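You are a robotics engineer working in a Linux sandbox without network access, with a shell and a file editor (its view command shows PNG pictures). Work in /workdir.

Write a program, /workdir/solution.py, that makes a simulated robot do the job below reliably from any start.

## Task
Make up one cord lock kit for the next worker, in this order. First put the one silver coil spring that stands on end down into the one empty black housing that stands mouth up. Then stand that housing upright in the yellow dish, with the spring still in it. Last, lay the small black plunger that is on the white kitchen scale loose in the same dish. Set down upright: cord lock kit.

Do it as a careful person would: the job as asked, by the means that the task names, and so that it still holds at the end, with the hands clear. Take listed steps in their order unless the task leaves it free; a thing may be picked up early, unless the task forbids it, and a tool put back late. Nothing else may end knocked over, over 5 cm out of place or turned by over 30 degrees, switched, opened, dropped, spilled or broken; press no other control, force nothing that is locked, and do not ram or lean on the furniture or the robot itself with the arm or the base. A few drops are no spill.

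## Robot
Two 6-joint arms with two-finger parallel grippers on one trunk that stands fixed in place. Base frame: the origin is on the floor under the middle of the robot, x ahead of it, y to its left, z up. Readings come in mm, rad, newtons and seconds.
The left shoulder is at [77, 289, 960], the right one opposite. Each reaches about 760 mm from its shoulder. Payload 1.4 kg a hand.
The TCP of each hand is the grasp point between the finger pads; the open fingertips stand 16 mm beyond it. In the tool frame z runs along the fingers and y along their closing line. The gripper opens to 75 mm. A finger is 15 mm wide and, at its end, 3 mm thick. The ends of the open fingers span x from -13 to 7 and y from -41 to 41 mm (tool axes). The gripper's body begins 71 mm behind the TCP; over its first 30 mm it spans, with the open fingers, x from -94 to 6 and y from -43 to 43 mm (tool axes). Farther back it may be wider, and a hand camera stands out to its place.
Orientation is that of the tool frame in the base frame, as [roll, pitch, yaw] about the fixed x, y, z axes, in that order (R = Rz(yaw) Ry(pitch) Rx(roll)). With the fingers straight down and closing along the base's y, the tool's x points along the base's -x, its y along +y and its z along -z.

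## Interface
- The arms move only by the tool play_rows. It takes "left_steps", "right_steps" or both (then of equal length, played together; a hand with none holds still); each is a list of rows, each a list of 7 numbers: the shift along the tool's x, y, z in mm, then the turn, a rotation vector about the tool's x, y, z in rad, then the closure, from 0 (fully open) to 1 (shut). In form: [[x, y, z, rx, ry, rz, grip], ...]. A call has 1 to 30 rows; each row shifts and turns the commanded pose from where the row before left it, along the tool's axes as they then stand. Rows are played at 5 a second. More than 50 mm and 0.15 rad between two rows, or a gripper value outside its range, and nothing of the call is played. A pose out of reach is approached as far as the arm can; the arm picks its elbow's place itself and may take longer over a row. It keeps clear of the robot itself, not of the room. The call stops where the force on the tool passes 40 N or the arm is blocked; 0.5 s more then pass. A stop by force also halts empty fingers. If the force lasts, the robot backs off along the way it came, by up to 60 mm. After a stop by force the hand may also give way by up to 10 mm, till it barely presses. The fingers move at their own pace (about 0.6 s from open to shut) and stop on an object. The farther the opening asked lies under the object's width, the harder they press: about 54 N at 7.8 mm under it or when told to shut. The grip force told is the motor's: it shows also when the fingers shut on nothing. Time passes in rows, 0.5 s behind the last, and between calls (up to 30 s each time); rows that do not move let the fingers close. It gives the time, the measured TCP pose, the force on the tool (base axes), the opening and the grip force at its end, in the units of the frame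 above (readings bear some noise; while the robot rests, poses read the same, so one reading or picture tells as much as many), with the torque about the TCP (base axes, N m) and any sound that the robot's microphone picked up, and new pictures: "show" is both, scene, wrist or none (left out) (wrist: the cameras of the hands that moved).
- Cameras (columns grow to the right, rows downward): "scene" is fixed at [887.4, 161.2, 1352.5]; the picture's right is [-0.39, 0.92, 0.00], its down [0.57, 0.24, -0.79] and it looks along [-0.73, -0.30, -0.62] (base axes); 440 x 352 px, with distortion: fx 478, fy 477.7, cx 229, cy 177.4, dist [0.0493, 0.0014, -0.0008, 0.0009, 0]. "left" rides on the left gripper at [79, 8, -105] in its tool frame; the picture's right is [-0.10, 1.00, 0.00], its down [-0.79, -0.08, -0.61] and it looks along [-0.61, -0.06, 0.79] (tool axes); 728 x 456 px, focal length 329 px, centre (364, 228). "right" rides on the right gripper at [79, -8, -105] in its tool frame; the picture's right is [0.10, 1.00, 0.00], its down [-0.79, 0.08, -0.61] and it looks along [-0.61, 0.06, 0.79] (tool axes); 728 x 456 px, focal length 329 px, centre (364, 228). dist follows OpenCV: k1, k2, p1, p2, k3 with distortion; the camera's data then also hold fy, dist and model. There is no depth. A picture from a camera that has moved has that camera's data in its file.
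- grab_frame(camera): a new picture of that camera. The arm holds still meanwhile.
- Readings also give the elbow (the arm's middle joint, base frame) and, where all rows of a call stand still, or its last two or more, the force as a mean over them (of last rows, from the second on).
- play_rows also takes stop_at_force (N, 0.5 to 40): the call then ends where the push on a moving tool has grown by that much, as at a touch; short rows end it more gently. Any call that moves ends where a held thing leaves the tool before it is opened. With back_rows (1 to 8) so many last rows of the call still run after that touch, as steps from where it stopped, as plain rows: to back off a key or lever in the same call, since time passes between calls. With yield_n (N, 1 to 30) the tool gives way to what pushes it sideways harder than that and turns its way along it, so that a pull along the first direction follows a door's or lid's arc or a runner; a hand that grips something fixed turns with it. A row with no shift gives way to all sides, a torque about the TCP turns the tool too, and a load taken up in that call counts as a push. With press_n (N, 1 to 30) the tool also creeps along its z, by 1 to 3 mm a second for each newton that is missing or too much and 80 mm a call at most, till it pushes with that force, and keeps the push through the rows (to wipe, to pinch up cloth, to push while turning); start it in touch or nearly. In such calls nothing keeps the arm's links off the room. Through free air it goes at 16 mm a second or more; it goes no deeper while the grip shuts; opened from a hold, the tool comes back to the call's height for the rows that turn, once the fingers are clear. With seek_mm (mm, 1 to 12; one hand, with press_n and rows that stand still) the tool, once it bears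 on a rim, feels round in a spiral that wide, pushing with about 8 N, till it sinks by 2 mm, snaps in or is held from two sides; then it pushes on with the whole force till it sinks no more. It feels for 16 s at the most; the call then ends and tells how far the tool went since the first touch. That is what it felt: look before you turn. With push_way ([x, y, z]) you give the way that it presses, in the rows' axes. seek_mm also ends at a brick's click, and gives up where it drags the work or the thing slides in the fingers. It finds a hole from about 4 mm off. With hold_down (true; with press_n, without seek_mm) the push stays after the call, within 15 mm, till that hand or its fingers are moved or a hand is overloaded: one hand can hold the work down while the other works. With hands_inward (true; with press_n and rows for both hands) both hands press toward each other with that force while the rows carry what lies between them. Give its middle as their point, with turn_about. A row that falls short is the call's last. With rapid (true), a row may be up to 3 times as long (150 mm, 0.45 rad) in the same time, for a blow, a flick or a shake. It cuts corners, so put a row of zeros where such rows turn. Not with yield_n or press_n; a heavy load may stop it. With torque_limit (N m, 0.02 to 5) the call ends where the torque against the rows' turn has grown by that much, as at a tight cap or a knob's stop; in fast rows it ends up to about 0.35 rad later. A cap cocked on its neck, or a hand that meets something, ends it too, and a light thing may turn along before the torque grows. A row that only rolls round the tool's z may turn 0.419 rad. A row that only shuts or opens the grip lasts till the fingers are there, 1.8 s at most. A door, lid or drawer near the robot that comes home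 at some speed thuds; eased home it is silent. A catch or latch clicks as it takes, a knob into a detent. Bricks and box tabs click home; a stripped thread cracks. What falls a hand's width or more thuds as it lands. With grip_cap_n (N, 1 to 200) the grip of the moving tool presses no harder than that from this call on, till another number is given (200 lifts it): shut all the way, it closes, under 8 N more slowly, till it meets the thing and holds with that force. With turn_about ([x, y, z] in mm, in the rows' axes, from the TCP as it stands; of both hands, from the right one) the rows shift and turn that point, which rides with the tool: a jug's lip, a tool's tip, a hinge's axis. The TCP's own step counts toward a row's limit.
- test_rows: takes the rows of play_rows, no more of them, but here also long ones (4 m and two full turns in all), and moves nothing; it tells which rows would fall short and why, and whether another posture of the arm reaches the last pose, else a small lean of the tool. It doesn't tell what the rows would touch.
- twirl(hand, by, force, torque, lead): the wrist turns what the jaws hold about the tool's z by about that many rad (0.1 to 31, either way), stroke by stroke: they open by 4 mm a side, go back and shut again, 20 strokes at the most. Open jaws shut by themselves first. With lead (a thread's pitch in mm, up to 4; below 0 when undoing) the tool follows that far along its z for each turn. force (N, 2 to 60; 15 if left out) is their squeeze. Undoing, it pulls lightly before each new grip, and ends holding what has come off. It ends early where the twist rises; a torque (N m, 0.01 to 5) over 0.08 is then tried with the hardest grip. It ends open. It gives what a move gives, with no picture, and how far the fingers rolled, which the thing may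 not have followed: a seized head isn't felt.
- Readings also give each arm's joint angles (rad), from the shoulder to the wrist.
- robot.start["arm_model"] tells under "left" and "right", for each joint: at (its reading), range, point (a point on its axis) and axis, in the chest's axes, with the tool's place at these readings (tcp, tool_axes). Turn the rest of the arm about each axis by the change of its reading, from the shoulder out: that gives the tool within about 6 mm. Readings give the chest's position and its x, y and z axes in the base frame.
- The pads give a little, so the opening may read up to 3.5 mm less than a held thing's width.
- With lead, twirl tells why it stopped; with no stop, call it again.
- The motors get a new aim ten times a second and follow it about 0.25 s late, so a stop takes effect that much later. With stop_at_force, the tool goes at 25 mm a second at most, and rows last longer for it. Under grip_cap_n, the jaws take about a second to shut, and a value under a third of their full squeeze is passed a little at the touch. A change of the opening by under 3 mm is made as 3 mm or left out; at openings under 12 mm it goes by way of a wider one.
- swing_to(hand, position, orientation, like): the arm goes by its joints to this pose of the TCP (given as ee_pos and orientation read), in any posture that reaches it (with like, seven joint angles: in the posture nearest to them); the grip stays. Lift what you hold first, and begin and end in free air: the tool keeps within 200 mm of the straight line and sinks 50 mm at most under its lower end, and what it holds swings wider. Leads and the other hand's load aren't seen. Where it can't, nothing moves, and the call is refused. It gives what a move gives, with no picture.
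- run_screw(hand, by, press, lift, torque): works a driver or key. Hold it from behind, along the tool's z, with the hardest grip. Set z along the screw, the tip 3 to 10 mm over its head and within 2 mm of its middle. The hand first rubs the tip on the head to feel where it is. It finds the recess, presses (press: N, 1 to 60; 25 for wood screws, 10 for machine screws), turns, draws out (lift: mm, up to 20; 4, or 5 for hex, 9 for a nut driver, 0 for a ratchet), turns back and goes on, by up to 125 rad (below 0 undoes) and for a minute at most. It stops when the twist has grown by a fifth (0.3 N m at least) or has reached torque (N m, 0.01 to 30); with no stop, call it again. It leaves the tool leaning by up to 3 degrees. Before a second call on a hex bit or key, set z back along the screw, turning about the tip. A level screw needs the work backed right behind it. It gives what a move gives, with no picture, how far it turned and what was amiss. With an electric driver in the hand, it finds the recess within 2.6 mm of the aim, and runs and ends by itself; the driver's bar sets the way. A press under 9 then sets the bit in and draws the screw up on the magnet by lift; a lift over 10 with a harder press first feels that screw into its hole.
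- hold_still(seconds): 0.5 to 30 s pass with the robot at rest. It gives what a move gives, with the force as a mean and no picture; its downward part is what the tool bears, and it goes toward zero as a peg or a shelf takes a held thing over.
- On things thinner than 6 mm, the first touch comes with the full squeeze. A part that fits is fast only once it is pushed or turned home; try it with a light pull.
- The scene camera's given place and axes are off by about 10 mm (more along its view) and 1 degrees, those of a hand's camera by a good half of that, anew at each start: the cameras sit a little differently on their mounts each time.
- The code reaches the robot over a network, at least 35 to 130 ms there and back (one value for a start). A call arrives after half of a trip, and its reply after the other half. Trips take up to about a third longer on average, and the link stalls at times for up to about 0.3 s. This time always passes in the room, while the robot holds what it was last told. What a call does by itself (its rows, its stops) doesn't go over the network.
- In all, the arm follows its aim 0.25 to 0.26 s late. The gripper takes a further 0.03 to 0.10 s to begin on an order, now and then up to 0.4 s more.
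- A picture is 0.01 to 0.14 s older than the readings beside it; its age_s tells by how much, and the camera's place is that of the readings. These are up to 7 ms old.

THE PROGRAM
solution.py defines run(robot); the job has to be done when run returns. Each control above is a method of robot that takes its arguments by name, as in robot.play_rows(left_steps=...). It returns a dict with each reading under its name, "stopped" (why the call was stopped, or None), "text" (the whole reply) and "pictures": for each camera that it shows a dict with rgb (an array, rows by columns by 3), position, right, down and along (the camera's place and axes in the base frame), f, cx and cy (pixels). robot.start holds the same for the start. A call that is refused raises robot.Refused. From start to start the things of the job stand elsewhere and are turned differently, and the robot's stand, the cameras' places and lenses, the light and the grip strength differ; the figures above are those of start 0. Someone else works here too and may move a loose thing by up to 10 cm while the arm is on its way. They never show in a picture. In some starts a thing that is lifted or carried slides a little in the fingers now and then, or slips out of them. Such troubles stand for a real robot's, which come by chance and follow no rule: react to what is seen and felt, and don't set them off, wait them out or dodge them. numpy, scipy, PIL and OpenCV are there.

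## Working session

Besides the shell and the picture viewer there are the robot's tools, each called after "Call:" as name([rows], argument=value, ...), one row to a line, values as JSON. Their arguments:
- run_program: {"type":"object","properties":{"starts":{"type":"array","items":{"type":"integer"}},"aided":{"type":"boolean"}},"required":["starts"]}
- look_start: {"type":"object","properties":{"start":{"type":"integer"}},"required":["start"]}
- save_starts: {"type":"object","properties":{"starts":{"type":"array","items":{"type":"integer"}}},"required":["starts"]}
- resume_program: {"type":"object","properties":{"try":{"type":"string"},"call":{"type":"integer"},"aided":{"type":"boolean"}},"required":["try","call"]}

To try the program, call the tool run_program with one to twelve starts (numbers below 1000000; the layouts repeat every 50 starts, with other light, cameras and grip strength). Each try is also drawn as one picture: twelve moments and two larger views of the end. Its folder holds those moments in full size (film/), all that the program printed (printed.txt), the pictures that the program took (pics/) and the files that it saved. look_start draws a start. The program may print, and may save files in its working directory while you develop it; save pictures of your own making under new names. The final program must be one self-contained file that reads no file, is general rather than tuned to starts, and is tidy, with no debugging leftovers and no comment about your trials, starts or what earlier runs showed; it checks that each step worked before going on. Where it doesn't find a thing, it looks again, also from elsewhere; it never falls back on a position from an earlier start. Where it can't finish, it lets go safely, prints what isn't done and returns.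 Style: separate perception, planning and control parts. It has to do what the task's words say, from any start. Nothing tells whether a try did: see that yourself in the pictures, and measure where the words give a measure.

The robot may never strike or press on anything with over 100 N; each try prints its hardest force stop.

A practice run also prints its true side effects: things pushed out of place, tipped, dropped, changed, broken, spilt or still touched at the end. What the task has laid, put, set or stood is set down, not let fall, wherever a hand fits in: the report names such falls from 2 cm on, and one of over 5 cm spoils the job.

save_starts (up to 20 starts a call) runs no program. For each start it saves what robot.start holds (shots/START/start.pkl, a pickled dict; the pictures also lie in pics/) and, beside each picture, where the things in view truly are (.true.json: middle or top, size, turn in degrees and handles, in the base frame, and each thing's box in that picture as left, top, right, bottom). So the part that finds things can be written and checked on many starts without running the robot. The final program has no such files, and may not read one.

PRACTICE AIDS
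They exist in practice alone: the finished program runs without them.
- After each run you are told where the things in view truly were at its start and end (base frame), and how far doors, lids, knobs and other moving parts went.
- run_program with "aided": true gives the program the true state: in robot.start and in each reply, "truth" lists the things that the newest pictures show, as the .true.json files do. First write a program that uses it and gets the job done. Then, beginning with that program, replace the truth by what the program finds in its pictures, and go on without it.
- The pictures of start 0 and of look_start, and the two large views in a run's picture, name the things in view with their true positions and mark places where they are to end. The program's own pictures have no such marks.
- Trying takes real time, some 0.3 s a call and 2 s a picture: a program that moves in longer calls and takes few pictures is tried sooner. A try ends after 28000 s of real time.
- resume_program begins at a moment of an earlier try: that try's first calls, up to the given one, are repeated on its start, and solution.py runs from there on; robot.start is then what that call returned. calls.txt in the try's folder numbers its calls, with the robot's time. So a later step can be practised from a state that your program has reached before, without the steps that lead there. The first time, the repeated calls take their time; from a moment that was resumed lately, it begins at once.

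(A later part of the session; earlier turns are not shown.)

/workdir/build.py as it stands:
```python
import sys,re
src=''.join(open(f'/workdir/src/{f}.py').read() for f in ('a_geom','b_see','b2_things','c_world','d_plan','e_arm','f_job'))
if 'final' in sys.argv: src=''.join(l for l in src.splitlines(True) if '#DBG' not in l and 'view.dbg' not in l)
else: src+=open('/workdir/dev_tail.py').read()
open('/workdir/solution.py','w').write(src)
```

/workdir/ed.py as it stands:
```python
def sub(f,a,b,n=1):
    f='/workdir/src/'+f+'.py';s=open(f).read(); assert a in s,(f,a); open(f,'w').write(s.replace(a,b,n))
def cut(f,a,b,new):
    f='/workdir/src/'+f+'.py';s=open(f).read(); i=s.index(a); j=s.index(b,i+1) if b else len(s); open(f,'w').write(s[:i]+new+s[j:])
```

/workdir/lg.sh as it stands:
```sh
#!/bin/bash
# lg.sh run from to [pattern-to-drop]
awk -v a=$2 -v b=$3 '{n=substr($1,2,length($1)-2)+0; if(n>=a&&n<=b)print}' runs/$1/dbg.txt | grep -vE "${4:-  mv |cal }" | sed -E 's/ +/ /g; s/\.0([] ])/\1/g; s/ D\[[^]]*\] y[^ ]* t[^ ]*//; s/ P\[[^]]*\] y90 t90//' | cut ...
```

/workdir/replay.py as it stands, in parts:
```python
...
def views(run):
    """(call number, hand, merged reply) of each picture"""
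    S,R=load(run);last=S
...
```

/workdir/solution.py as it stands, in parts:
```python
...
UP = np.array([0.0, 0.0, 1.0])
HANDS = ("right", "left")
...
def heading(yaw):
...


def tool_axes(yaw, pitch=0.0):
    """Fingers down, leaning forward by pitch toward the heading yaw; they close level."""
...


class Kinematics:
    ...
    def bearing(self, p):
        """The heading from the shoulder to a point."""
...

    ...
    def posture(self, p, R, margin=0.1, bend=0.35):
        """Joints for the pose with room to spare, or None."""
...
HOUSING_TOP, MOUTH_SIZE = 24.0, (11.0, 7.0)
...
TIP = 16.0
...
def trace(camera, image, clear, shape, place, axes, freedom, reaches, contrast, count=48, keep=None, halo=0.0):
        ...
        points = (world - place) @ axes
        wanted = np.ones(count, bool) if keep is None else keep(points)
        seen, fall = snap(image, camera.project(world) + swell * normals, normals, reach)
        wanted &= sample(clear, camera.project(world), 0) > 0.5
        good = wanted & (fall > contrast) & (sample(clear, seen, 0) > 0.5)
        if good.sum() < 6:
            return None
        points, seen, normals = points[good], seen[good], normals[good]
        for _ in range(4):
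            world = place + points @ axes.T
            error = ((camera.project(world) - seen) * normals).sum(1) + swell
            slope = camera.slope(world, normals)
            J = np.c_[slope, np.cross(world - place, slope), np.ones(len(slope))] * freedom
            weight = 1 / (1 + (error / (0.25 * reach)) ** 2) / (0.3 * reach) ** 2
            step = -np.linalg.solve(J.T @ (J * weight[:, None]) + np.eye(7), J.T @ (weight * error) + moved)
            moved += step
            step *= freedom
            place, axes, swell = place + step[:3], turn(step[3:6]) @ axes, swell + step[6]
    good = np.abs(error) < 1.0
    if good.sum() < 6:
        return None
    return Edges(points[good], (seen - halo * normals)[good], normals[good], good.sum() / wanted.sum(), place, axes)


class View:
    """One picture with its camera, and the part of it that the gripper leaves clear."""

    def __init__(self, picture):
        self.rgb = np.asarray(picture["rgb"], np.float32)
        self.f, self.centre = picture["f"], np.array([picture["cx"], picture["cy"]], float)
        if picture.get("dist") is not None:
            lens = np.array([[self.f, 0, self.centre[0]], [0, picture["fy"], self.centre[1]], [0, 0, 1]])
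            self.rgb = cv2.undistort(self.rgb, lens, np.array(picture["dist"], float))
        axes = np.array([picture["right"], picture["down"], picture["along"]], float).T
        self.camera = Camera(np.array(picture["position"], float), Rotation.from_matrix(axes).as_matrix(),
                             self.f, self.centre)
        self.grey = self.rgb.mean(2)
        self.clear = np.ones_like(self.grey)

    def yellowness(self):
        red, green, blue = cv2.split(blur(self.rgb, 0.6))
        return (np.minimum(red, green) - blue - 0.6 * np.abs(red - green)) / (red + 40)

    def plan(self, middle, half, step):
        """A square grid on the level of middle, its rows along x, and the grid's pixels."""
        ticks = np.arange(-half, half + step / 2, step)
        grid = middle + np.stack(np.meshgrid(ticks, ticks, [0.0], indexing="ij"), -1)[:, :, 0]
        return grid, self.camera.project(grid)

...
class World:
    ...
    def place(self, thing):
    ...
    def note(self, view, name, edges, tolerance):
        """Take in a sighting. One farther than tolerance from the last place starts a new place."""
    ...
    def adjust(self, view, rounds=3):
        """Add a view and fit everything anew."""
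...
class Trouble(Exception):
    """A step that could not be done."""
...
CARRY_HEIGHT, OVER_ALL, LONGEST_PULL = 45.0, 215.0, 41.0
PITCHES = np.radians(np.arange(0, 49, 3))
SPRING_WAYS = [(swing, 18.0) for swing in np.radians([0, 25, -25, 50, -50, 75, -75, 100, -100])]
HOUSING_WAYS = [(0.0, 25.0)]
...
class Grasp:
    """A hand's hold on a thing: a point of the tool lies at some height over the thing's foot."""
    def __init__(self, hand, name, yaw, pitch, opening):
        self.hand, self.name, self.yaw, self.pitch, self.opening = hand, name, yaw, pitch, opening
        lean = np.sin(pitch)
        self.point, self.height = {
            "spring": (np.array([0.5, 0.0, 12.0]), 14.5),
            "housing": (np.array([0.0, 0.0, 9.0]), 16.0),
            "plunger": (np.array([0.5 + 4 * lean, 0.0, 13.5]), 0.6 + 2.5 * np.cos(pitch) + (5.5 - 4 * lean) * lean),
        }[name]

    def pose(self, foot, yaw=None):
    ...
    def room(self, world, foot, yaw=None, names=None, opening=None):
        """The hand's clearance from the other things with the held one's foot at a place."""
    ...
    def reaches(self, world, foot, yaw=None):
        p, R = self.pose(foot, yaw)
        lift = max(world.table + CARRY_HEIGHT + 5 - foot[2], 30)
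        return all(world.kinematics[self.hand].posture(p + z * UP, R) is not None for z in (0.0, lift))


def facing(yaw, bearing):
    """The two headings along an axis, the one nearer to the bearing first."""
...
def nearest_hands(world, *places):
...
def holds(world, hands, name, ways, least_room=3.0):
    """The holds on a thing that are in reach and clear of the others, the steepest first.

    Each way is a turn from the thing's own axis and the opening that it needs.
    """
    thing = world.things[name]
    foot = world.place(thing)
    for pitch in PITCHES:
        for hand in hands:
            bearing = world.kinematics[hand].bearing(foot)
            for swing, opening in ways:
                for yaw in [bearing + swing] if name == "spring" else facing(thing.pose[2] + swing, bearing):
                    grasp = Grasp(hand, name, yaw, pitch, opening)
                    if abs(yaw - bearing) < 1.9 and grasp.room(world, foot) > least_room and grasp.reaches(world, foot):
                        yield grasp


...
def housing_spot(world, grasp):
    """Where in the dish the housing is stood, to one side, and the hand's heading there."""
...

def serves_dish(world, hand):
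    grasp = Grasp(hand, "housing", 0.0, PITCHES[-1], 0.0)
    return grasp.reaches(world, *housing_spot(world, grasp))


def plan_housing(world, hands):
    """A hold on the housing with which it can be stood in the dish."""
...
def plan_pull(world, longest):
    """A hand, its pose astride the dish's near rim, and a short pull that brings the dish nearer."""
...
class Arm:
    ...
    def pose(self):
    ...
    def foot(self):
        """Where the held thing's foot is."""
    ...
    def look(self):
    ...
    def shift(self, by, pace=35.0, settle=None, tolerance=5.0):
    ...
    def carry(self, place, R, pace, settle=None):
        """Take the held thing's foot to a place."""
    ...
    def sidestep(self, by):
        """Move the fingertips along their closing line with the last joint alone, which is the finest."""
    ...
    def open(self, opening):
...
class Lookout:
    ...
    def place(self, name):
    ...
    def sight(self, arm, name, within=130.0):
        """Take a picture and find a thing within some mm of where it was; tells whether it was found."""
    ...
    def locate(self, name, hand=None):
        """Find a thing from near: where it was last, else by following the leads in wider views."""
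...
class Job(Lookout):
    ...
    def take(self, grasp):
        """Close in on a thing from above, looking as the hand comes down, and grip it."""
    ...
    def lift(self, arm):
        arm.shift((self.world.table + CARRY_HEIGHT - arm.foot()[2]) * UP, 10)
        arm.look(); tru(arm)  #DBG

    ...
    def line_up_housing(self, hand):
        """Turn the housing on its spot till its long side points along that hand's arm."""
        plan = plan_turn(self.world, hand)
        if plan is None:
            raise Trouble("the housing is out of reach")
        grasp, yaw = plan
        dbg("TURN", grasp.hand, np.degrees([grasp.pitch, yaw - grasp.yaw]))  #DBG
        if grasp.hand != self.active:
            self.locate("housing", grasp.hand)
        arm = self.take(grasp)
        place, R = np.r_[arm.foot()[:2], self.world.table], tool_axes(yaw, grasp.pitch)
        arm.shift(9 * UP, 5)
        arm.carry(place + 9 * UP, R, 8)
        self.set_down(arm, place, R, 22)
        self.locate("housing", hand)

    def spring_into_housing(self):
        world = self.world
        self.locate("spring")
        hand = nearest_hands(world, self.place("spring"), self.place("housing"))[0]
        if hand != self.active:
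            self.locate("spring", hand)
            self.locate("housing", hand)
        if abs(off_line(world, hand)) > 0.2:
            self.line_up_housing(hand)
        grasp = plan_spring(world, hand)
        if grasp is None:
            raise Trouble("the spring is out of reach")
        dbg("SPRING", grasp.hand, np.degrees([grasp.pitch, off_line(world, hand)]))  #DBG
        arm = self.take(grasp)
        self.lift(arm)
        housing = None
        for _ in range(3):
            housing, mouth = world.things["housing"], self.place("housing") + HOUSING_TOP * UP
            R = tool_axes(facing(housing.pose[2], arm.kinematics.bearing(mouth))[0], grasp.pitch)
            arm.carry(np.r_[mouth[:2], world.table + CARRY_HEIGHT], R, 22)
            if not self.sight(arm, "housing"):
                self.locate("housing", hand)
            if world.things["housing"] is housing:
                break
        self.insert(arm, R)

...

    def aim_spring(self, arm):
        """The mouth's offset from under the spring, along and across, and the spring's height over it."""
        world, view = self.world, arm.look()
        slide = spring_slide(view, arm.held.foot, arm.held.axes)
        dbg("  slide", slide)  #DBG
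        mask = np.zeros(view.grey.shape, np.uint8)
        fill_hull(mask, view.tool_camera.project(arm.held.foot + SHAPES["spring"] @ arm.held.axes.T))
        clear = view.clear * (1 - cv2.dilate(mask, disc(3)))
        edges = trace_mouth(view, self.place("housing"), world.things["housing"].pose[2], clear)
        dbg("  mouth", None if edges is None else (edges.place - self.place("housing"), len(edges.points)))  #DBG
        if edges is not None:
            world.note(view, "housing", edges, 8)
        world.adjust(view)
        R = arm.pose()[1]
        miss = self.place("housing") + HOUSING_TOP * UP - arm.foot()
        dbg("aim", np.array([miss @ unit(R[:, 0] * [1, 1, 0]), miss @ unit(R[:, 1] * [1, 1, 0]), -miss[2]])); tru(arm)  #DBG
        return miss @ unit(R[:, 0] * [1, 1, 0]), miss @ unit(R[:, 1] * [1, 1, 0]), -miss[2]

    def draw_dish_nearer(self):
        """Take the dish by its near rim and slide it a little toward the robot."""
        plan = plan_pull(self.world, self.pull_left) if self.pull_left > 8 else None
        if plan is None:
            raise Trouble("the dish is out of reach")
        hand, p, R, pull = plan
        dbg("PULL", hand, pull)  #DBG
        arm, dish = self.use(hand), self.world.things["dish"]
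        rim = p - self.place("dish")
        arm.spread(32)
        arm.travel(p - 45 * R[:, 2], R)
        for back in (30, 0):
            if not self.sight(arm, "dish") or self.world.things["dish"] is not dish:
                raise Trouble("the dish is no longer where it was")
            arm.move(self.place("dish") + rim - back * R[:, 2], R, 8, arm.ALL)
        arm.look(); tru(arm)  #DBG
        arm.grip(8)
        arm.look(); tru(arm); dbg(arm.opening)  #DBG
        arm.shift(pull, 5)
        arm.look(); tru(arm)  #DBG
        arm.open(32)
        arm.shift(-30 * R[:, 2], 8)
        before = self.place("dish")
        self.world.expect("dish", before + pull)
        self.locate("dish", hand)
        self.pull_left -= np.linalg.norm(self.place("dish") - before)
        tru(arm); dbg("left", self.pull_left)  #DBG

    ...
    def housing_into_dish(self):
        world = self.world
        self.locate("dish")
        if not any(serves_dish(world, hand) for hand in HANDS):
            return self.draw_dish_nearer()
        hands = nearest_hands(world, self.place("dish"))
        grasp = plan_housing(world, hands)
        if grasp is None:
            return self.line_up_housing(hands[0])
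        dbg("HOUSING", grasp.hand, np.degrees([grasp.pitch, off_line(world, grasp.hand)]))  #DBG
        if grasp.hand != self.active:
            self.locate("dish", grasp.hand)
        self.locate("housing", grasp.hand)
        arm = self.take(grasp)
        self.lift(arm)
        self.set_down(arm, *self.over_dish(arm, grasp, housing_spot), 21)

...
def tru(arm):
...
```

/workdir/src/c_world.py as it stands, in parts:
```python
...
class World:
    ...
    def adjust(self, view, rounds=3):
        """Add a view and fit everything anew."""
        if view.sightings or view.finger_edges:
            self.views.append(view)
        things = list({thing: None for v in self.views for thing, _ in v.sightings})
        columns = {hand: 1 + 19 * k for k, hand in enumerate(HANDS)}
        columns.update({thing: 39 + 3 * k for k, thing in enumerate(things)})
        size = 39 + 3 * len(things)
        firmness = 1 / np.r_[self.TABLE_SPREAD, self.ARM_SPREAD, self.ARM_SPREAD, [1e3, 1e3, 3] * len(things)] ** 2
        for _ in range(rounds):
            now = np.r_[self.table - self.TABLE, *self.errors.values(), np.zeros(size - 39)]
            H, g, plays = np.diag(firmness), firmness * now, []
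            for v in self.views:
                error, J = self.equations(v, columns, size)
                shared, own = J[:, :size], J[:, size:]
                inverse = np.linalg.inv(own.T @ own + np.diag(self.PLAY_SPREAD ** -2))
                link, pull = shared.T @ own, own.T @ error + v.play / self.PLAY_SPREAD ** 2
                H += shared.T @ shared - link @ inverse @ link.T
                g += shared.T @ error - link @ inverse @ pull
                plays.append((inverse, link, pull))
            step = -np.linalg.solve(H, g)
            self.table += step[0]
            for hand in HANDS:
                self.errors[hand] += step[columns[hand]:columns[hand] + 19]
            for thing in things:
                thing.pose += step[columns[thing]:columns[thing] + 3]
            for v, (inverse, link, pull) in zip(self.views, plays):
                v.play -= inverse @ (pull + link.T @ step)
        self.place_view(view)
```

```bash
cd /workdir && python - <<'E'
from ed import *
sub('d_plan','grasp = Grasp(hand, "housing", 0.0, PITCHES[-1], 0.0)','grasp = Grasp(hand, "housing", 0.0, PITCHES[-2], 0.0)')
sub('f_job','''    def draw_dish_nearer(self):
        """Take the dish by its near rim and slide it a little toward the robot."""
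        plan = plan_pull(self.world, self.pull_left) if self.pull_left > 8 else None
        if plan is None:
            raise Trouble("the dish is out of reach")
        hand, p, R, pull = plan
''','''    def draw_dish_nearer(self, hand, p, R, pull):
        """Take the dish by its near rim and slide it a little toward the robot."""
''')
sub('f_job','''        if not any(serves_dish(world, hand) for hand in HANDS):
            return self.draw_dish_nearer()
        hands = nearest_hands(world, self.place("dish"))
        grasp = plan_housing(world, hands)
        if grasp is None:
''','''        hands = nearest_hands(world, self.place("dish"))
        if not serves_dish(world, hands[0], PITCHES[-2]):
            plan = plan_pull(world, self.pull_left) if self.pull_left > 10 else None
            if plan is not None:
                return self.draw_dish_nearer(*plan)
            if not serves_dish(world, hands[0], PITCHES[-1]):
                raise Trouble("the dish is out of reach")
        grasp = plan_housing(world, hands)
        if grasp is None:
''')
sub('d_plan','''def serves_dish(world, hand):
    grasp = Grasp(hand, "housing", 0.0, PITCHES[-2], 0.0)''','''def serves_dish(world, hand, pitch):
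    grasp = Grasp(hand, "housing", 0.0, pitch, 0.0)''')
E
python build.py && cp solution.py sol_016.py
```

```text
(no output)
```

Call:
run_program(starts=[9,17,15,16,11,1,3,5,6,7,8,10], aided=true)

```text
start 9: the program ran to its end; ended at 515 s after 234 calls; force stops 0; side effects: none; picture: runs/016_start9/film.png
truly, at the start (base frame, mm): coil spring middle [385.0, -95.0, 758.0], turned -89.0 degrees; housing pocket top [455.0, -111.0, 752.0], turned 145.0 degrees; cord lock housing with spring middle [455.0, -111.0, 762.0], turned 145.0 degrees; yellow dish top [725.0, -35.0, 757.0], turned 9.0 degrees; cord lock plunger middle [537.0, 120.0, 771.0], turned 90.0 degrees; kitchen scale middle [571.0, 150.0, 759.0], turned 90.0 degrees
truly, at the end (base frame, mm): housing pocket top [681.0, -72.0, 759.0], turned -159.0 degrees; cord lock housing with spring middle [681.0, -72.0, 769.0], turned -159.0 degrees; yellow dish top [687.0, -53.0, 757.0], turned 9.0 degrees; cord lock plunger middle [672.0, -40.0, 760.0], turned 113.0 degrees; kitchen scale middle [571.0, 150.0, 759.0], turned 90.0 degrees
truly, parts that move: kitchen scale tare button slides from 0 (shut) to 2 (open) mm: -0 at the start, -0 to -0 on the way, -0 at the end

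start 17: the simulator could not run this start; take another

start 15: the program ran to its end; ended at 355 s after 151 calls; force stops 0; side effects: housing is still touched; picture: runs/016_start15/film.png
truly, at the start (base frame, mm): coil spring middle [355.0, 83.0, 758.0], turned -72.0 degrees; housing pocket top [415.0, 101.0, 752.0], turned -150.0 degrees; cord lock housing with spring middle [415.0, 101.0, 762.0], turned -150.0 degrees; yellow dish top [358.0, -168.0, 757.0], turned 96.0 degrees; cord lock plunger middle [520.0, -24.0, 771.0], turned 0.0 degrees; yellow parts dish middle [358.0, -168.0, 769.0], turned 96.0 degrees; hand brush middle [260.0, -358.0, 789.0], turned 90.0 degrees; kitchen scale middle [550.0, -58.0, 759.0], turned 0.0 degrees; kitchen scale tare button middle [605.0, -144.0, 769.0], slid to -0.0 (shut 0.0, open 2.0); white parts dish middle [520.0, -330.0, 769.0], turned 0.0 degrees; green drinking bottle middle [700.0, -258.0, 849.0], turned 0.0 degrees
truly, at the end (base frame, mm): coil spring middle [279.0, -387.0, 973.0], turned 124.0 degrees; housing pocket top [280.0, -388.0, 964.0], turned -18.0 degrees; cord lock housing with spring middle [280.0, -388.0, 974.0], turned -18.0 degrees; yellow dish top [358.0, -168.0, 757.0], turned 96.0 degrees; cord lock plunger middle [520.0, -24.0, 771.0], turned 0.0 degrees; hand brush middle [260.0, -358.0, 789.0], turned 90.0 degrees; yellow parts dish middle [358.0, -168.0, 769.0], turned 96.0 degrees; white parts dish middle [520.0, -330.0, 769.0], turned 0.0 degrees; bottle cap middle [700.0, -258.0, 940.0], turned 0.0 degrees
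truly, parts that move: kitchen scale tare button slides from 0 (shut) to 2 (open) mm: -0 at the start, -0 to -0 on the way, -0 at the end
148 the right hand can't reach [404.0 104.0 819.0]

start 16: the program ran to its end; ended at 397 s after 160 calls; force stops 0; side effects: spring is still touched; picture: runs/016_start16/film.png
truly, at the start (base frame, mm): coil spring middle [426.0, -119.0, 758.0], turned -59.0 degrees; housing pocket top [559.0, -20.0, 752.0], turned 90.0 degrees; cord lock housing with spring middle [559.0, -20.0, 762.0], turned 90.0 degrees; yellow dish top [702.0, -33.0, 757.0], turned -79.0 degrees; cord lock plunger middle [545.0, 120.0, 771.0], turned 90.0 degrees; kitchen scale middle [579.0, 150.0, 759.0], turned 90.0 degrees; yellow parts dish middle [702.0, -33.0, 769.0], turned -79.0 degrees
truly, at the end (base frame, mm): coil spring middle [268.0, -378.0, 973.0], turned -105.0 degrees; housing pocket top [626.0, -18.0, 756.0], turned 90.0 degrees; cord lock housing with spring middle [617.0, -18.0, 756.0], turned 90.0 degrees; yellow dish top [702.0, -33.0, 757.0], turned -79.0 degrees; cord lock plunger middle [545.0, 120.0, 771.0], turned 90.0 degrees; cord lock housing middle [615.0, 527.0, 756.0], turned 79.0 degrees; cord lock plunger middle [606.0, 555.0, 753.0], turned 119.0 degrees; cord lock plunger middle [630.0, 509.0, 753.0], turned 169.0 degrees; cord lock housing middle [640.0, 490.0, 756.0], turned 119.0 degrees; kitchen scale middle [579.0, 150.0, 759.0], turned 90.0 degrees; cord lock plunger middle [624.0, 551.0, 759.0], turned -11.0 degrees; cord lock plunger middle [608.0, 576.0, 755.0], turned 146.0 degrees; cord lock plunger middle [624.0, 551.0, 753.0], turned -74.0 degrees
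truly, parts that move: kitchen scale tare button slides from 0 (shut) to 2 (open) mm: -0 at the start, -0 to -0 on the way, -0 at the end
158 the housing was not found

start 11: the program ran to its end; ended at 424 s after 180 calls; force stops 0; side effects: none; picture: runs/016_start11/film.png
truly, at the start (base frame, mm): coil spring middle [344.0, -36.0, 758.0], turned 19.0 degrees; housing pocket top [510.0, 30.0, 752.0], turned 90.0 degrees; cord lock housing with spring middle [510.0, 30.0, 762.0], turned 90.0 degrees; yellow dish top [607.0, 25.0, 757.0], turned -158.0 degrees; cord lock plunger middle [496.0, 170.0, 771.0], turned 90.0 degrees; kitchen scale middle [530.0, 200.0, 759.0], turned 90.0 degrees; kitchen scale tare button middle [616.0, 255.0, 769.0], slid to -0.0 (shut 0.0, open 2.0); yellow parts dish middle [607.0, 25.0, 769.0], turned -158.0 degrees; green drinking bottle middle [730.0, 350.0, 849.0], turned 90.0 degrees
truly, at the end (base frame, mm): housing pocket top [593.0, 19.0, 759.0], turned 153.0 degrees; cord lock housing with spring middle [593.0, 19.0, 769.0], turned 153.0 degrees; yellow dish top [607.0, 25.0, 757.0], turned -158.0 degrees; cord lock plunger middle [601.0, 48.0, 760.0], turned 42.0 degrees; kitchen scale middle [530.0, 200.0, 759.0], turned 90.0 degrees; kitchen scale tare button middle [616.0, 255.0, 769.0], slid to -0.0 (shut 0.0, open 2.0)
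truly, parts that move: kitchen scale tare button slides from 0 (shut) to 2 (open) mm: -0 at the start, -0 to -0 on the way, -0 at the end

start 1: the simulator could not run this start; take another

start 3: the program ran to its end; ended at 424 s after 208 calls; force stops 0; side effects: none; picture: runs/016_start3/film.png
truly, at the start (base frame, mm): coil spring middle [475.0, -201.0, 758.0], turned 179.0 degrees; housing pocket top [447.0, -139.0, 752.0], turned -134.0 degrees; cord lock housing with spring middle [447.0, -139.0, 762.0], turned -134.0 degrees; yellow dish top [672.0, -126.0, 757.0], turned 67.0 degrees; cord lock plunger middle [416.0, -1.0, 771.0], turned 90.0 degrees; kitchen scale middle [450.0, 29.0, 759.0], turned 90.0 degrees; kitchen scale tare button middle [536.0, 84.0, 769.0], slid to -0.0 (shut 0.0, open 2.0); bottle cap middle [650.0, 179.0, 940.0], turned 90.0 degrees; green drinking bottle middle [650.0, 179.0, 849.0], turned 90.0 degrees
truly, at the end (base frame, mm): coil spring middle [663.0, -145.0, 768.0], turned -164.0 degrees; housing pocket top [663.0, -144.0, 759.0], turned -164.0 degrees; cord lock housing with spring middle [663.0, -144.0, 769.0], turned -164.0 degrees; yellow dish top [672.0, -126.0, 757.0], turned 67.0 degrees; cord lock plunger middle [650.0, -123.0, 760.0], turned 107.0 degrees
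truly, parts that move: kitchen scale tare button slides from 0 (shut) to 2 (open) mm: -0 at the start, -0 to -0 on the way, -0 at the end

start 5: the simulator could not run this start; take another

start 6: the simulator could not run this start; take another

start 7: the program did not end by itself; ended at 209 s after 127 calls; force stops 0; side effects: none; picture: runs/016_start7/film.png
truly, at the start (base frame, mm): coil spring middle [420.0, -108.0, 758.0], turned -110.0 degrees; housing pocket top [366.0, -59.0, 752.0], turned -128.0 degrees; cord lock housing with spring middle [366.0, -59.0, 762.0], turned -128.0 degrees; yellow dish top [667.0, 24.0, 757.0], turned -68.0 degrees; cord lock plunger middle [416.0, 170.0, 771.0], turned 90.0 degrees; kitchen scale middle [450.0, 200.0, 759.0], turned 90.0 degrees; kitchen scale tare button middle [536.0, 255.0, 769.0], slid to -0.0 (shut 0.0, open 2.0)
truly, at the end (base frame, mm): housing pocket top [365.0, -60.0, 752.0], turned -143.0 degrees; cord lock housing with spring middle [365.0, -60.0, 762.0], turned -143.0 degrees; yellow dish top [667.0, 24.0, 757.0], turned -68.0 degrees; cord lock plunger middle [416.0, 170.0, 771.0], turned 90.0 degrees; kitchen scale middle [450.0, 200.0, 759.0], turned 90.0 degrees; yellow parts dish middle [667.0, 24.0, 769.0], turned -68.0 degrees; hand brush middle [750.0, -90.0, 789.0], turned 180.0 degrees; kitchen scale tare button middle [536.0, 255.0, 769.0], slid to -0.0 (shut 0.0, open 2.0)
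truly, parts that move: kitchen scale tare button slides from 0 (shut) to 2 (open) mm: -0 at the start, -0 to -0 on the way, -0 at the end

start 8: the simulator could not run this start; take another

start 10: the program ran to its end; ended at 440 s after 213 calls; force stops 0; side effects: none; picture: runs/016_start10/film.png
truly, at the start (base frame, mm): coil spring middle [309.0, -165.0, 758.0], turned -37.0 degrees; housing pocket top [360.0, 88.0, 752.0], turned 114.0 degrees; cord lock housing with spring middle [360.0, 88.0, 762.0], turned 114.0 degrees; yellow dish top [501.0, -73.0, 757.0], turned -99.0 degrees; cord lock plunger middle [396.0, 170.0, 771.0], turned 90.0 degrees; kitchen scale middle [430.0, 200.0, 759.0], turned 90.0 degrees; kitchen scale tare button middle [516.0, 255.0, 769.0], slid to -0.0 (shut 0.0, open 2.0); yellow parts dish middle [501.0, -73.0, 769.0], turned -99.0 degrees; bottle cap middle [630.0, 350.0, 940.0], turned 90.0 degrees; green drinking bottle middle [630.0, 350.0, 849.0], turned 90.0 degrees; hand brush middle [730.0, -90.0, 789.0], turned 180.0 degrees
truly, at the end (base frame, mm): housing pocket top [500.0, -90.0, 759.0], turned 27.0 degrees; cord lock housing with spring middle [500.0, -90.0, 769.0], turned 27.0 degrees; yellow dish top [501.0, -73.0, 757.0], turned -99.0 degrees; cord lock plunger middle [483.0, -49.0, 760.0], turned 25.0 degrees; kitchen scale middle [430.0, 200.0, 759.0], turned 90.0 degrees; kitchen scale tare button middle [516.0, 255.0, 769.0], slid to -0.0 (shut 0.0, open 2.0); yellow parts dish middle [501.0, -73.0, 769.0], turned -99.0 degrees
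truly, parts that move: kitchen scale tare button slides from 0 (shut) to 2 (open) mm: -0 at the start, -0 to -0 on the way, -0 at the end
```

```bash
cd /workdir; free -m; cat /sys/fs/cgroup/memory.max /sys/fs/cgroup/memory.peak /sys/fs/cgroup/memory.events 2>/dev/null; df -h /workdir | tail -1; ls runs | grep 016; ls runs/016_start7 runs/016_start17 2>&1 | head -20; tail -3 runs/016_start7/printed.txt; tail -3 runs/016_start7/calls.txt; du -sh runs
```

```text
               total        used        free      shared  buff/cache   available
Mem:            3984         375        3203          13         631        3609
Swap:              0           0           0
/dev/vda        252G  4.8G   77G   6% /
016_start1
016_start10
016_start11
016_start15
016_start16
016_start17
016_start3
016_start5
016_start6
016_start7
016_start8
016_start9
runs/016_start17:
pics
printed.txt
solution.py

runs/016_start7:
calls.txt
film
film.png
pics
printed.txt
solution.py
125 208.4 s play_rows
126 209.2 s play_rows
127 209.3 s grab_frame
2.9G	runs
```

```bash
cd /workdir && dmesg 2>/dev/null | grep -iE "oom|killed" | tail -3 | cut -c1-200; python - <<'E'
from ed import *
sub('c_world','''            self.views.append(view)
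''','''            self.views.append(view)
        for earlier in self.views[:-1]:
            earlier.rgb = earlier.grey = earlier.clear = None
''')
E
./lg.sh 016_start16 15 160 | cut -c1-130 | head -90
```

```text
[18] see housing [ 5.8 -9.5 0] 89 0.78 glint 0.64
[20] see housing [ 2.7 -0.4 0] 89 0.71 glint 0.81
[22] see housing [-2.1 1.1 0] 92 0.76 glint 0.75
[24] see spring [ 17.8 -10.3 0] 0 0.36
[26] see spring [1.1 1.8 0] 0 0.21
[28] see spring [-0.6 -1.9 -0] 0 0.35
[28] TURN right [ 45 -62.9]
[31] see housing [ 3.1 -0.3 -0] 89 0.65 glint 0.52
[33] see housing [-0.2 0.1 -0] 90 0.64 glint 0.83
[35] see housing [-0 -0.9 -0] 88 0.63 glint 1.14
[37] see housing [-0.2 -3.7 -0] 98 0.68 glint 1.24
[37] take housing miss [ 0.5 0.2 -0.5]
[38] gripped housing 11.60 8.80 [11.3 0 21]
[42] set [1.4 1 3]
[43] set [2.6 1.6 2.7]
[43] set [2.6 1.6 2.7]
[44] truth S[ 426 -119 758] y-59 t0 H[566 -18 762] y28 t1 P[624 551 759] y-11 t90
[46] truth S[ 426 -119 758] y-59 t0 H[566 -18 762] y28 t0 P[624 551 759] y-11 t90
[50] see housing [ 1 -2.3 0] 28 0.78 glint 0.58
[52] see housing [0.2 1.4 0] 27 0.71 glint 0.53
[54] see housing [-1.6 1.2 0] 28 0.76 glint 0.52
[54] SPRING right [27 0.3]
[57] see spring [-2 -1.4 -0] 0 0.26
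[60] see spring [ 1.1 0.3 -0] 0 0.30
[62] see spring [-0.4 -0 -0] 0 0.18
[64] see spring [-0 0.9 -0] 0 0.15
[64] take spring miss [1 1 0.8]
[66] see spring [-0.2 -0.1 -0] 0 0.14
[66] take spring miss [0.7 0.5 0.4]
[67] gripped spring 5.10 12.70 [ 6.3 0 24.9]
[69] truth S[ 425 -120 805] y-61 t0 H[566 -18 762] y28 t0 P[624 551 753] y-74 t90
[71] see housing [-1.2 1.5 -0] 28 0.79 glint 0.47
[73] slide -1.67
[73] mouth (array([ 0.9, 0.1, -0]), 34)
[73] aim [ 0 -0.1 12.3]
[73] truth S[566 -18 795] y-58 t0 H[566 -18 762] y28 t0 P[624 551 759] y-11 t90
[75] slide -1.67
[75] mouth (array([ 0.2, -0.7, -0]), 26)
[75] aim [ 0.1 -0.5 5.5]
[75] truth S[566 -17 788] y-58 t0 H[566 -18 762] y28 t0 P[624 551 759] y-11 t90
[77] slide -1.67
[77] mouth (array([-0.1, -0.1, -0]), 26)
[77] aim [-0.5 -0 6.2]
[77] truth S[565 -18 789] y-58 t0 H[566 -18 762] y28 t0 P[624 551 759] y-11 t90
[80] slide -4.76
[80] mouth None
[80] aim [ 0 -0.5 -3.4]
[80] truth S[566 -18 779] y-58 t0 H[566 -18 762] y28 t0 P[624 551 759] y-11 t90
[82] slide -5.07
[82] mouth None
[82] aim [ 0.6 -0.6 -6.3]
[82] truth S[566 -17 776] y-58 t0 H[567 -17 762] y28 t0 P[624 551 759] y-11 t90
[84] slide -6.96
[84] mouth None
[84] aim [ 1.2 -0.3 -5.7]
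[84] truth S[566 -17 777] y-58 t0 H[569 -16 762] y28 t1 P[624 551 759] y-11 t90
[86] slide -7.59
[86] mouth None
[86] aim [ 1.4 -0.5 -6.6]
[86] truth S[567 -17 776] y-58 t1 H[569 -16 762] y29 t3 P[624 551 759] y-11 t90
[88] slide -8.01
[88] mouth None
[88] aim [ 1.3 -1 -6.3]
[88] truth S[566 -17 776] y-58 t1 H[569 -16 762] y29 t5 P[624 551 759] y-11 t90
[91] slide -1.67
[91] mouth None
[91] aim [-0.3 -0.1 10.6]
[91] truth S[565 -18 793] y-59 t0 H[570 -15 762] y29 t0 P[624 551 759] y-11 t90
[93] slide -1.67
[93] mouth None
[93] aim [-0.2 -0.1 4.3]
[93] truth S[566 -18 787] y-59 t0 H[570 -15 762] y29 t0 P[624 551 759] y-11 t90
[95] slide -1.67
[95] mouth None
[95] aim [ 1.5 -0.5 -0.4]
[95] truth S[567 -17 782] y-59 t0 H[574 -13 762] y29 t1 P[624 551 759] y-11 t90
[98] slide -1.66
[98] mouth None
[98] aim [-0.2 -0.4 -8]
[98] truth S[565 -18 775] y-59 t0 H[578 -11 762] y29 t0 P[624 551 759] y-11 t90
[100] truth S[565 -18 758] y-59 t0 H[578 -11 762] y29 t0 P[624 551 759] y-11 t90
[103] see housing [13.4 6.3 0] 28 0.64 glint 0.60
[105] see housing [-0.4 0.2 0] 27 0.60 glint 0.59
[107] see housing [-1.3 0.9 0] 29 0.64 glint 0.56
[109] see housing [ 1.6 -1.9 0] 28 0.68 glint 0.58
[111] see housing [0.2 0.4 0] 28 0.66 glint 0.54
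[113] see housing [-0.6 1.9 0] 30 0.72 glint 0.53
[115] see spring NOT FOUND 0
[117] see spring NOT FOUND 0
[122] see spring [-1.2 3.9 0] 0 0.36
```

```bash
cd /workdir && sed -i 's/s\/ P\\\[\[^\]\]\*\\\] y90 t90\/\//s\/ P\\[[^]]*\\] y[^ ]* t90\/\//' lg.sh; cat lg.sh | tail -1; ./lg.sh 016_start16 122 160 "  mv |slide|mouth" | cut -c1-130 | head -40; ./lg.sh 016_start15 100 160 "cal |slide|mouth" | cut -c1-130 | tail -22
```

```text
awk -v a=$2 -v b=$3 '{n=substr($1,2,length($1)-2)+0; if(n>=a&&n<=b)print}' runs/$1/dbg.txt | grep -vE "${4:-  mv |cal }" | sed -E 's/ +/ /g; s/\.0([] ])/\1/g; s/ D\[[^]]*\] y[^ ]* t[^ ]*//; s/ P\[[^]]*\] y[^ ]* t90//' | cut -c1-170
[122] see spring [-1.2 3.9 0] 0 0.36
[124] see spring [ 2.1 -1 0] 0 0.23
[126] see spring [-2.3 0.9 -0] 0 0.35
[126] SPRING right [30 1.1]
[129] see spring [ 0 -1.3 -0] 0 0.24
[131] see spring [ 0.1 1.4 -0] 0 0.14
[133] see spring NOT FOUND inf
[135] see spring NOT FOUND 2.67
[135] take spring miss [ 0.2 -0.3 1.1]
[136] gripped spring 5.10 12.80 [ 7.1 -0 23.7]
[138] truth S[565 -19 799] y-60 t0 H[617 -18 756] y90 t90
[140] see housing NOT FOUND 0.20
[142] see housing NOT FOUND 0.10
[144] see housing NOT FOUND 0.13
[156] see housing NOT FOUND 0.38
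[158] see housing NOT FOUND 0.21
[158] TROUBLE the housing was not found
[159] truth S[548 -68 870] y-41 t6 H[617 -18 756] y90 t90
[133] mv r 8 False lag [ 11.2 27.9 -47.5 26.2 7.1 12.3] miss [-2.1 -4 -2.5]
[134] see housing [ 3.4 -1.3 0] 150 0.71 glint 3.25
[135] mv r 4 False lag [ 3.9 -0.9 -13.1 7.2 -4.2 0.2] miss [-0 -3.4 3.7]
[136] see housing [ 2.9 -0.9 0] 150 0.62 glint 3.73
[137] mv r 13 False lag [ 6.3 1 4.6 -0 9.9 -5.1] miss [ 2.1 -0.8 -2.8]
[138] mv r 1 False lag [ 5.1 -20.4 11.9 -6.9 3.7 -2.8] miss [-1.6 -0.6 -2.8]
[139] see housing [2.7 2 0] 152 0.67 glint 3.86
[140] mv r 4 True lag [ 4.5 -8.8 20.5 -12.8 0.7 5] miss [ 0.6 -2.3 0.7]
[141] see housing [ 1.5 -2.5 0] 150 0.67 glint 4.31
[142] mv r 4 True lag [ 5.3 -28 38.4 -21.6 1.6 7.2] miss [-0.7 -1.1 -5]
[143] see housing [-1.7 0.5 0] 152 0.63 glint 5.37
[144] mv r 2 True lag [ 5.5 -16.6 32.9 -17.6 0.2 4.8] miss [ 1.1 -0.9 1.5]
[145] see housing [-0.1 -0.2 0] 150 0.66 glint 5.64
[145] take housing miss [ 1 0.5 -1.7]
[146] mv r 1 True lag [ 6.5 -16.9 28.1 -17.3 0.3 6.2] miss [-0.4 -1.3 -0.3]
[147] see housing [0.1 0.2 0] 150 0.60 glint 6.14
[147] take housing miss [ 0.9 -0.5 0.4]
[148] gripped housing 11.50 10.00 [-1 -0 24.6]
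[148] TROUBLE the right hand can't reach [404 104 819]
[149] truth S[416 98 761] y-70 t0 H[415 98 762] y149 t0
[150] mv r 5 False lag [ 6.7 -68.3 105.9 -56 1.6 0.1] miss [-3.9 -0.6 -3.7]
[151] mv r 27 False lag [ -0.4 -14.1 33.1 -20.1 -7.6 10.2] miss [ 1.1 -0.2 1]
```

```bash
cd /workdir && python - <<'E'
from ed import *
sub('d_plan','''            "spring": (np.array([0.5, 0.0, 12.0]), 14.5),''','''            "spring": (np.array([0.5 + 5 * lean, 0.0, TIP]), 10.5 + (5.5 - 5 * lean) * lean),''')
sub('d_plan','''        return all(world.kinematics[self.hand].posture(p + z * UP, R) is not None for z in (0.0, lift))''','''        bend = np.interp(self.pitch, PITCHES[[-5, -1]], [0.6, 0.35])
        return all(world.kinematics[self.hand].posture(p + z * UP, R, bend=bend) is not None for z in (0.0, lift))''')
sub('d_plan','''                    if abs(yaw - bearing) < 1.9 and grasp.room(world, foot) > least_room and grasp.reaches(world, foot):
''','''                    room = min(grasp.room(world, foot, opening=width) for width in (opening, WIDTHS[name]))
                    if abs(yaw - bearing) < 1.9 and room > least_room and grasp.reaches(world, foot):
''')
sub('d_plan','SPRING_WAYS =','WIDTHS = {"spring": 5.0, "housing": 11.0, "plunger": 10.0}\nSPRING_WAYS =')
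sub('d_plan','''    return grasp.reaches(world, *housing_spot(world, grasp))


def plan_housing''','''    return grasp.reaches(world, *housing_spot(world, grasp))


def plan_housing''')
cut('f_job','        housing = None\n        for _ in range(3):','    def aim_spring','''        for _ in range(4):
            if self.insert(arm, self.over_housing(arm, grasp)):
                return
        raise Trouble("the spring did not go into the housing")

    def over_housing(self, arm, grasp):
        """Carry the held spring to over the housing, wherever that now is; gives the hand's axes."""
        world = self.world
        for _ in range(3):
            housing = world.things["housing"]
            R = tool_axes(facing(housing.pose[2], arm.kinematics.bearing(housing.pose))[0], grasp.pitch)
            arm.carry(np.r_[housing.pose[:2], world.table + CARRY_HEIGHT], R, 22)
            if not self.sight(arm, "housing"):
                self.locate("housing", arm.hand)
            elif world.things["housing"] is housing:
                return R
        raise Trouble("the housing doesn't stay in view")

    def insert(self, arm, R):
        """Lower the held spring into the mouth and let go of it there; tells whether it went in."""
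        self.mouth_seen = False
        for hover in (12, 6, 6, 6, 6):
            arm.carry(self.place("housing") + (HOUSING_TOP + hover) * UP, R, 4, arm.ALL)
            along, across, height = self.aim_spring(arm)
            if height < 9 and abs(along) < 2.0 and abs(across) < 1.2:
                break
        for _ in range(3):
            if abs(across) > 0.2:
                arm.sidestep(across)
                along, across, height = self.aim_spring(arm)
        for stage, depth in enumerate((3.5, 8.0, 8.0) if self.mouth_seen else ()):
            outward = heading(arm.kinematics.bearing(arm.foot()))
            arm.shift(-along * outward - (height + depth) * UP, 2.0, arm.IN_PLANE)
            along, across, height = self.aim_spring(arm)
            if height < (-6.5, -6.5, -4.5)[stage] and abs(along) < 1.8:
                arm.open(15)
                self.inserted = True
                arm.look(); tru(arm)  #DBG
                arm.shift(30 * UP, 8)
                return True
            if stage and height > -3.5:
                break
        arm.shift((12 - height) * UP, 3)
        return False

''')
sub('f_job','''            world.note(view, "housing", edges, 8)
        world.adjust(view)
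        R = arm''','''            world.note(view, "housing", edges, 8)
            self.mouth_seen = True
        world.adjust(view)
        R = arm''')
sub('f_job','''        arm.shift((self.world.table + CARRY_HEIGHT - arm.foot()[2]) * UP, 10)''','''        arm.shift((self.world.table + CARRY_HEIGHT - arm.foot()[2]) * UP, 10, tolerance=15)''')
sub('f_job','''        if grasp.hand != self.active:
            self.locate("dish", grasp.hand)
        self.locate("housing", grasp.hand)
        arm = self.take(grasp)''','''        if grasp.hand != self.active:
            self.locate("dish", grasp.hand)
        self.locate("housing", grasp.hand)
        grasp = plan_housing(world, [grasp.hand]) or grasp
        arm = self.take(grasp)''')
E
python build.py && cp solution.py sol_017.py; python t9.py | cut -c1-150 | awk 'NR%3==0 || /FAIL|p4/'; grep -c . solution.py
```

```text
 0 T r p 0 by  46 S r p 0 room  19 FAIL 0.0s
 1 T r p 0 by -30 S r p 0 room  64 FAIL 0.0s
 2 T l p 0 by -66 S l p 0 room 100 FAIL 0.0s
 3 T r p 0 by -23 S r p 0 room  44 FAIL 0.0s
 4 T r p 0 by -80 S r p 0 room  52 FAIL 0.0s
 5 T r p 6 by -83 S r p 6 room  70 FAIL 0.2s
 6 T r p 0 by  54 S r p 0 room  67 FAIL 0.1s
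 7 T r p 0 by -14 S r p 0 room  47 FAIL 0.0s
 8 T r p 0 by -46 S r p 0 room  63 FAIL 0.0s
 9 T r p 0 by  61 S r p 0 room  35 FAIL 0.0s
10 T r p 9 by -62 S r p 9 room 100 FAIL 0.3s
11 T l p21 by  59 S l p18 room 100 FAIL 0.7s
12 T r p 0 by  70 S r p 0 room  31 FAIL 0.0s
13                S r p 0 room   8 FAIL 0.0s
14 T r p 0 by -29 S r p 0 room  78 FAIL 0.0s
15 T l p 0 by -59 S l p 0 room  32 FAIL 0.0s
16 T r p42 by -61 S r p27 room 100 FAIL 1.1s
17 T r p 0 by -70 S r p 0 room   6 FAIL 0.0s
18 T r p 0 by -43 S r p 0 room  62 FAIL 0.0s
19 T r p 3 by  49 S r p 3 room 100 FAIL 0.1s
20 T r p 0 by  55 S r p 0 room  41 FAIL 0.0s
21 T r p 0 by  67 S r p 0 room  29 FAIL 0.0s
22 T r p 0 by  58 S r p 0 room  61 FAIL 0.1s
23 T r p 6 by -15 S r p 6 room  76 FAIL 0.2s
24 T r p 0 by -33 S r p 0 room  47 FAIL 0.0s
25 T r p 0 by  31 S r p 0 room   6 FAIL 0.0s
26 T r p 0 by -15 S r p 0 room  56 FAIL 0.0s
27 T r p 9 by -44 S r p 9 room  85 FAIL 0.3s
28 T l p 0 by  83 S l p 0 room  61 FAIL 0.1s
29 T r p 0 by  84 S r p 0 room 100 FAIL 0.0s
30 T l p 0 by  67 S l p 0 room  72 FAIL 0.0s
31 T r p 0 by -76 S r p 0 room  31 FAIL 0.0s
32 T r p 0 by -25 S r p 0 room  62 FAIL 0.0s
33 T r p 0 by -32 S r p 0 room  56 FAIL 0.0s
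34 T r p 0 by -48 S r p 0 room  48 FAIL 0.0s
1431
```

```bash
cd /workdir && grep -n "serves_dish\|plan_pull" t9.py; sed -i -E 's/serves_dish\(([a-zA-Z]+), ?([a-z]+)\)/serves_dish(\1,\2,PITCHES[-2])/; s/plan_pull\(([a-zA-Z]+)\)/plan_pull(\1,41.)/' t9.py; python t9.py | cut -c1-150 | awk 'NR%6==0 || /FAIL|p4/'
```

```text
18:        if not any(serves_dish(W,h) for h in HANDS):
19:            h,p,R,by=plan_pull(W);W.things['dish'].pose[:2]+=by[:2];out+=' PULL %s %s %d'%(h[0],by[:2].round(),D(np.arccos(-R[2,2])))
 5 T r p 6 by -83 S r p 6 room  70 | H l p27 off   87 room 100   4 | P l p24 o23 off   11 sep 29 1.8s
 6 T r p 0 by  54 S r p 0 room  67 | H r p42 off    0 room 100   3 | P r p39 o23 off  -52 sep 29 1.7s
 7 T r p 0 by -14 S r p 0 room  47 | H l p45 off   88 room 100   2 | P l p42 o23 off   20 sep 27 1.8s
 9 T r p 0 by  61 S r p 0 room  35 PULL r [-38. -15.] 36 | H r p45 off    0 room 100   2 | P r p48 o23 off  -41 sep 28 1.4s
11 T l p21 by  59 S l p18 room 100 | H l p33 off    0 room  20   4 | P l p33 o23 off   17 sep 31 4.5s
14 T r p 0 by -29 S r p 0 room  78 PULL r [-38. -16.] 36 | H r p45 off    0 room 100   2 | P r p45 o31 off   15 sep 36 3.0s
16 T r p42 by -61 S r p27 room 100 PULL r [-38. -16.] 36 | H r p42 off    0 room  32   3 | P r p48 o23 off  -41 sep 33 2.0s
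17 T r p 0 by -70 S r p 0 room   6 PULL l [-39.  14.] 36 | H l p45 off   77 room 100   2 | P l p42 o23 off   18 sep 29 2.0s
22 T r p 0 by  58 S r p 0 room  61 | H r p42 off    0 room  95   3 | P r p42 o23 off  -37 sep 31 1.4s
23 T r p 6 by -15 S r p 6 room  76 | H l p15 off   85 room  34   5 | P l p12 o23 off   21 sep 30 1.8s
27 T r p 9 by -44 S r p 9 room  85 | H r p39 off    0 room  52   4 | P r p48 o23 off  -35 sep 32 0.9s
29 T r p 0 by  84 S r p 0 room 100 | H r p33 off    0 room 100   4 | P r p33 o23 off  -49 sep 31 3.0s
31 T r p 0 by -76 S r p 0 room  31 | H r p45 off    0 room 100   2 | P l p42 o23 off   32 sep 32 1.1s
```

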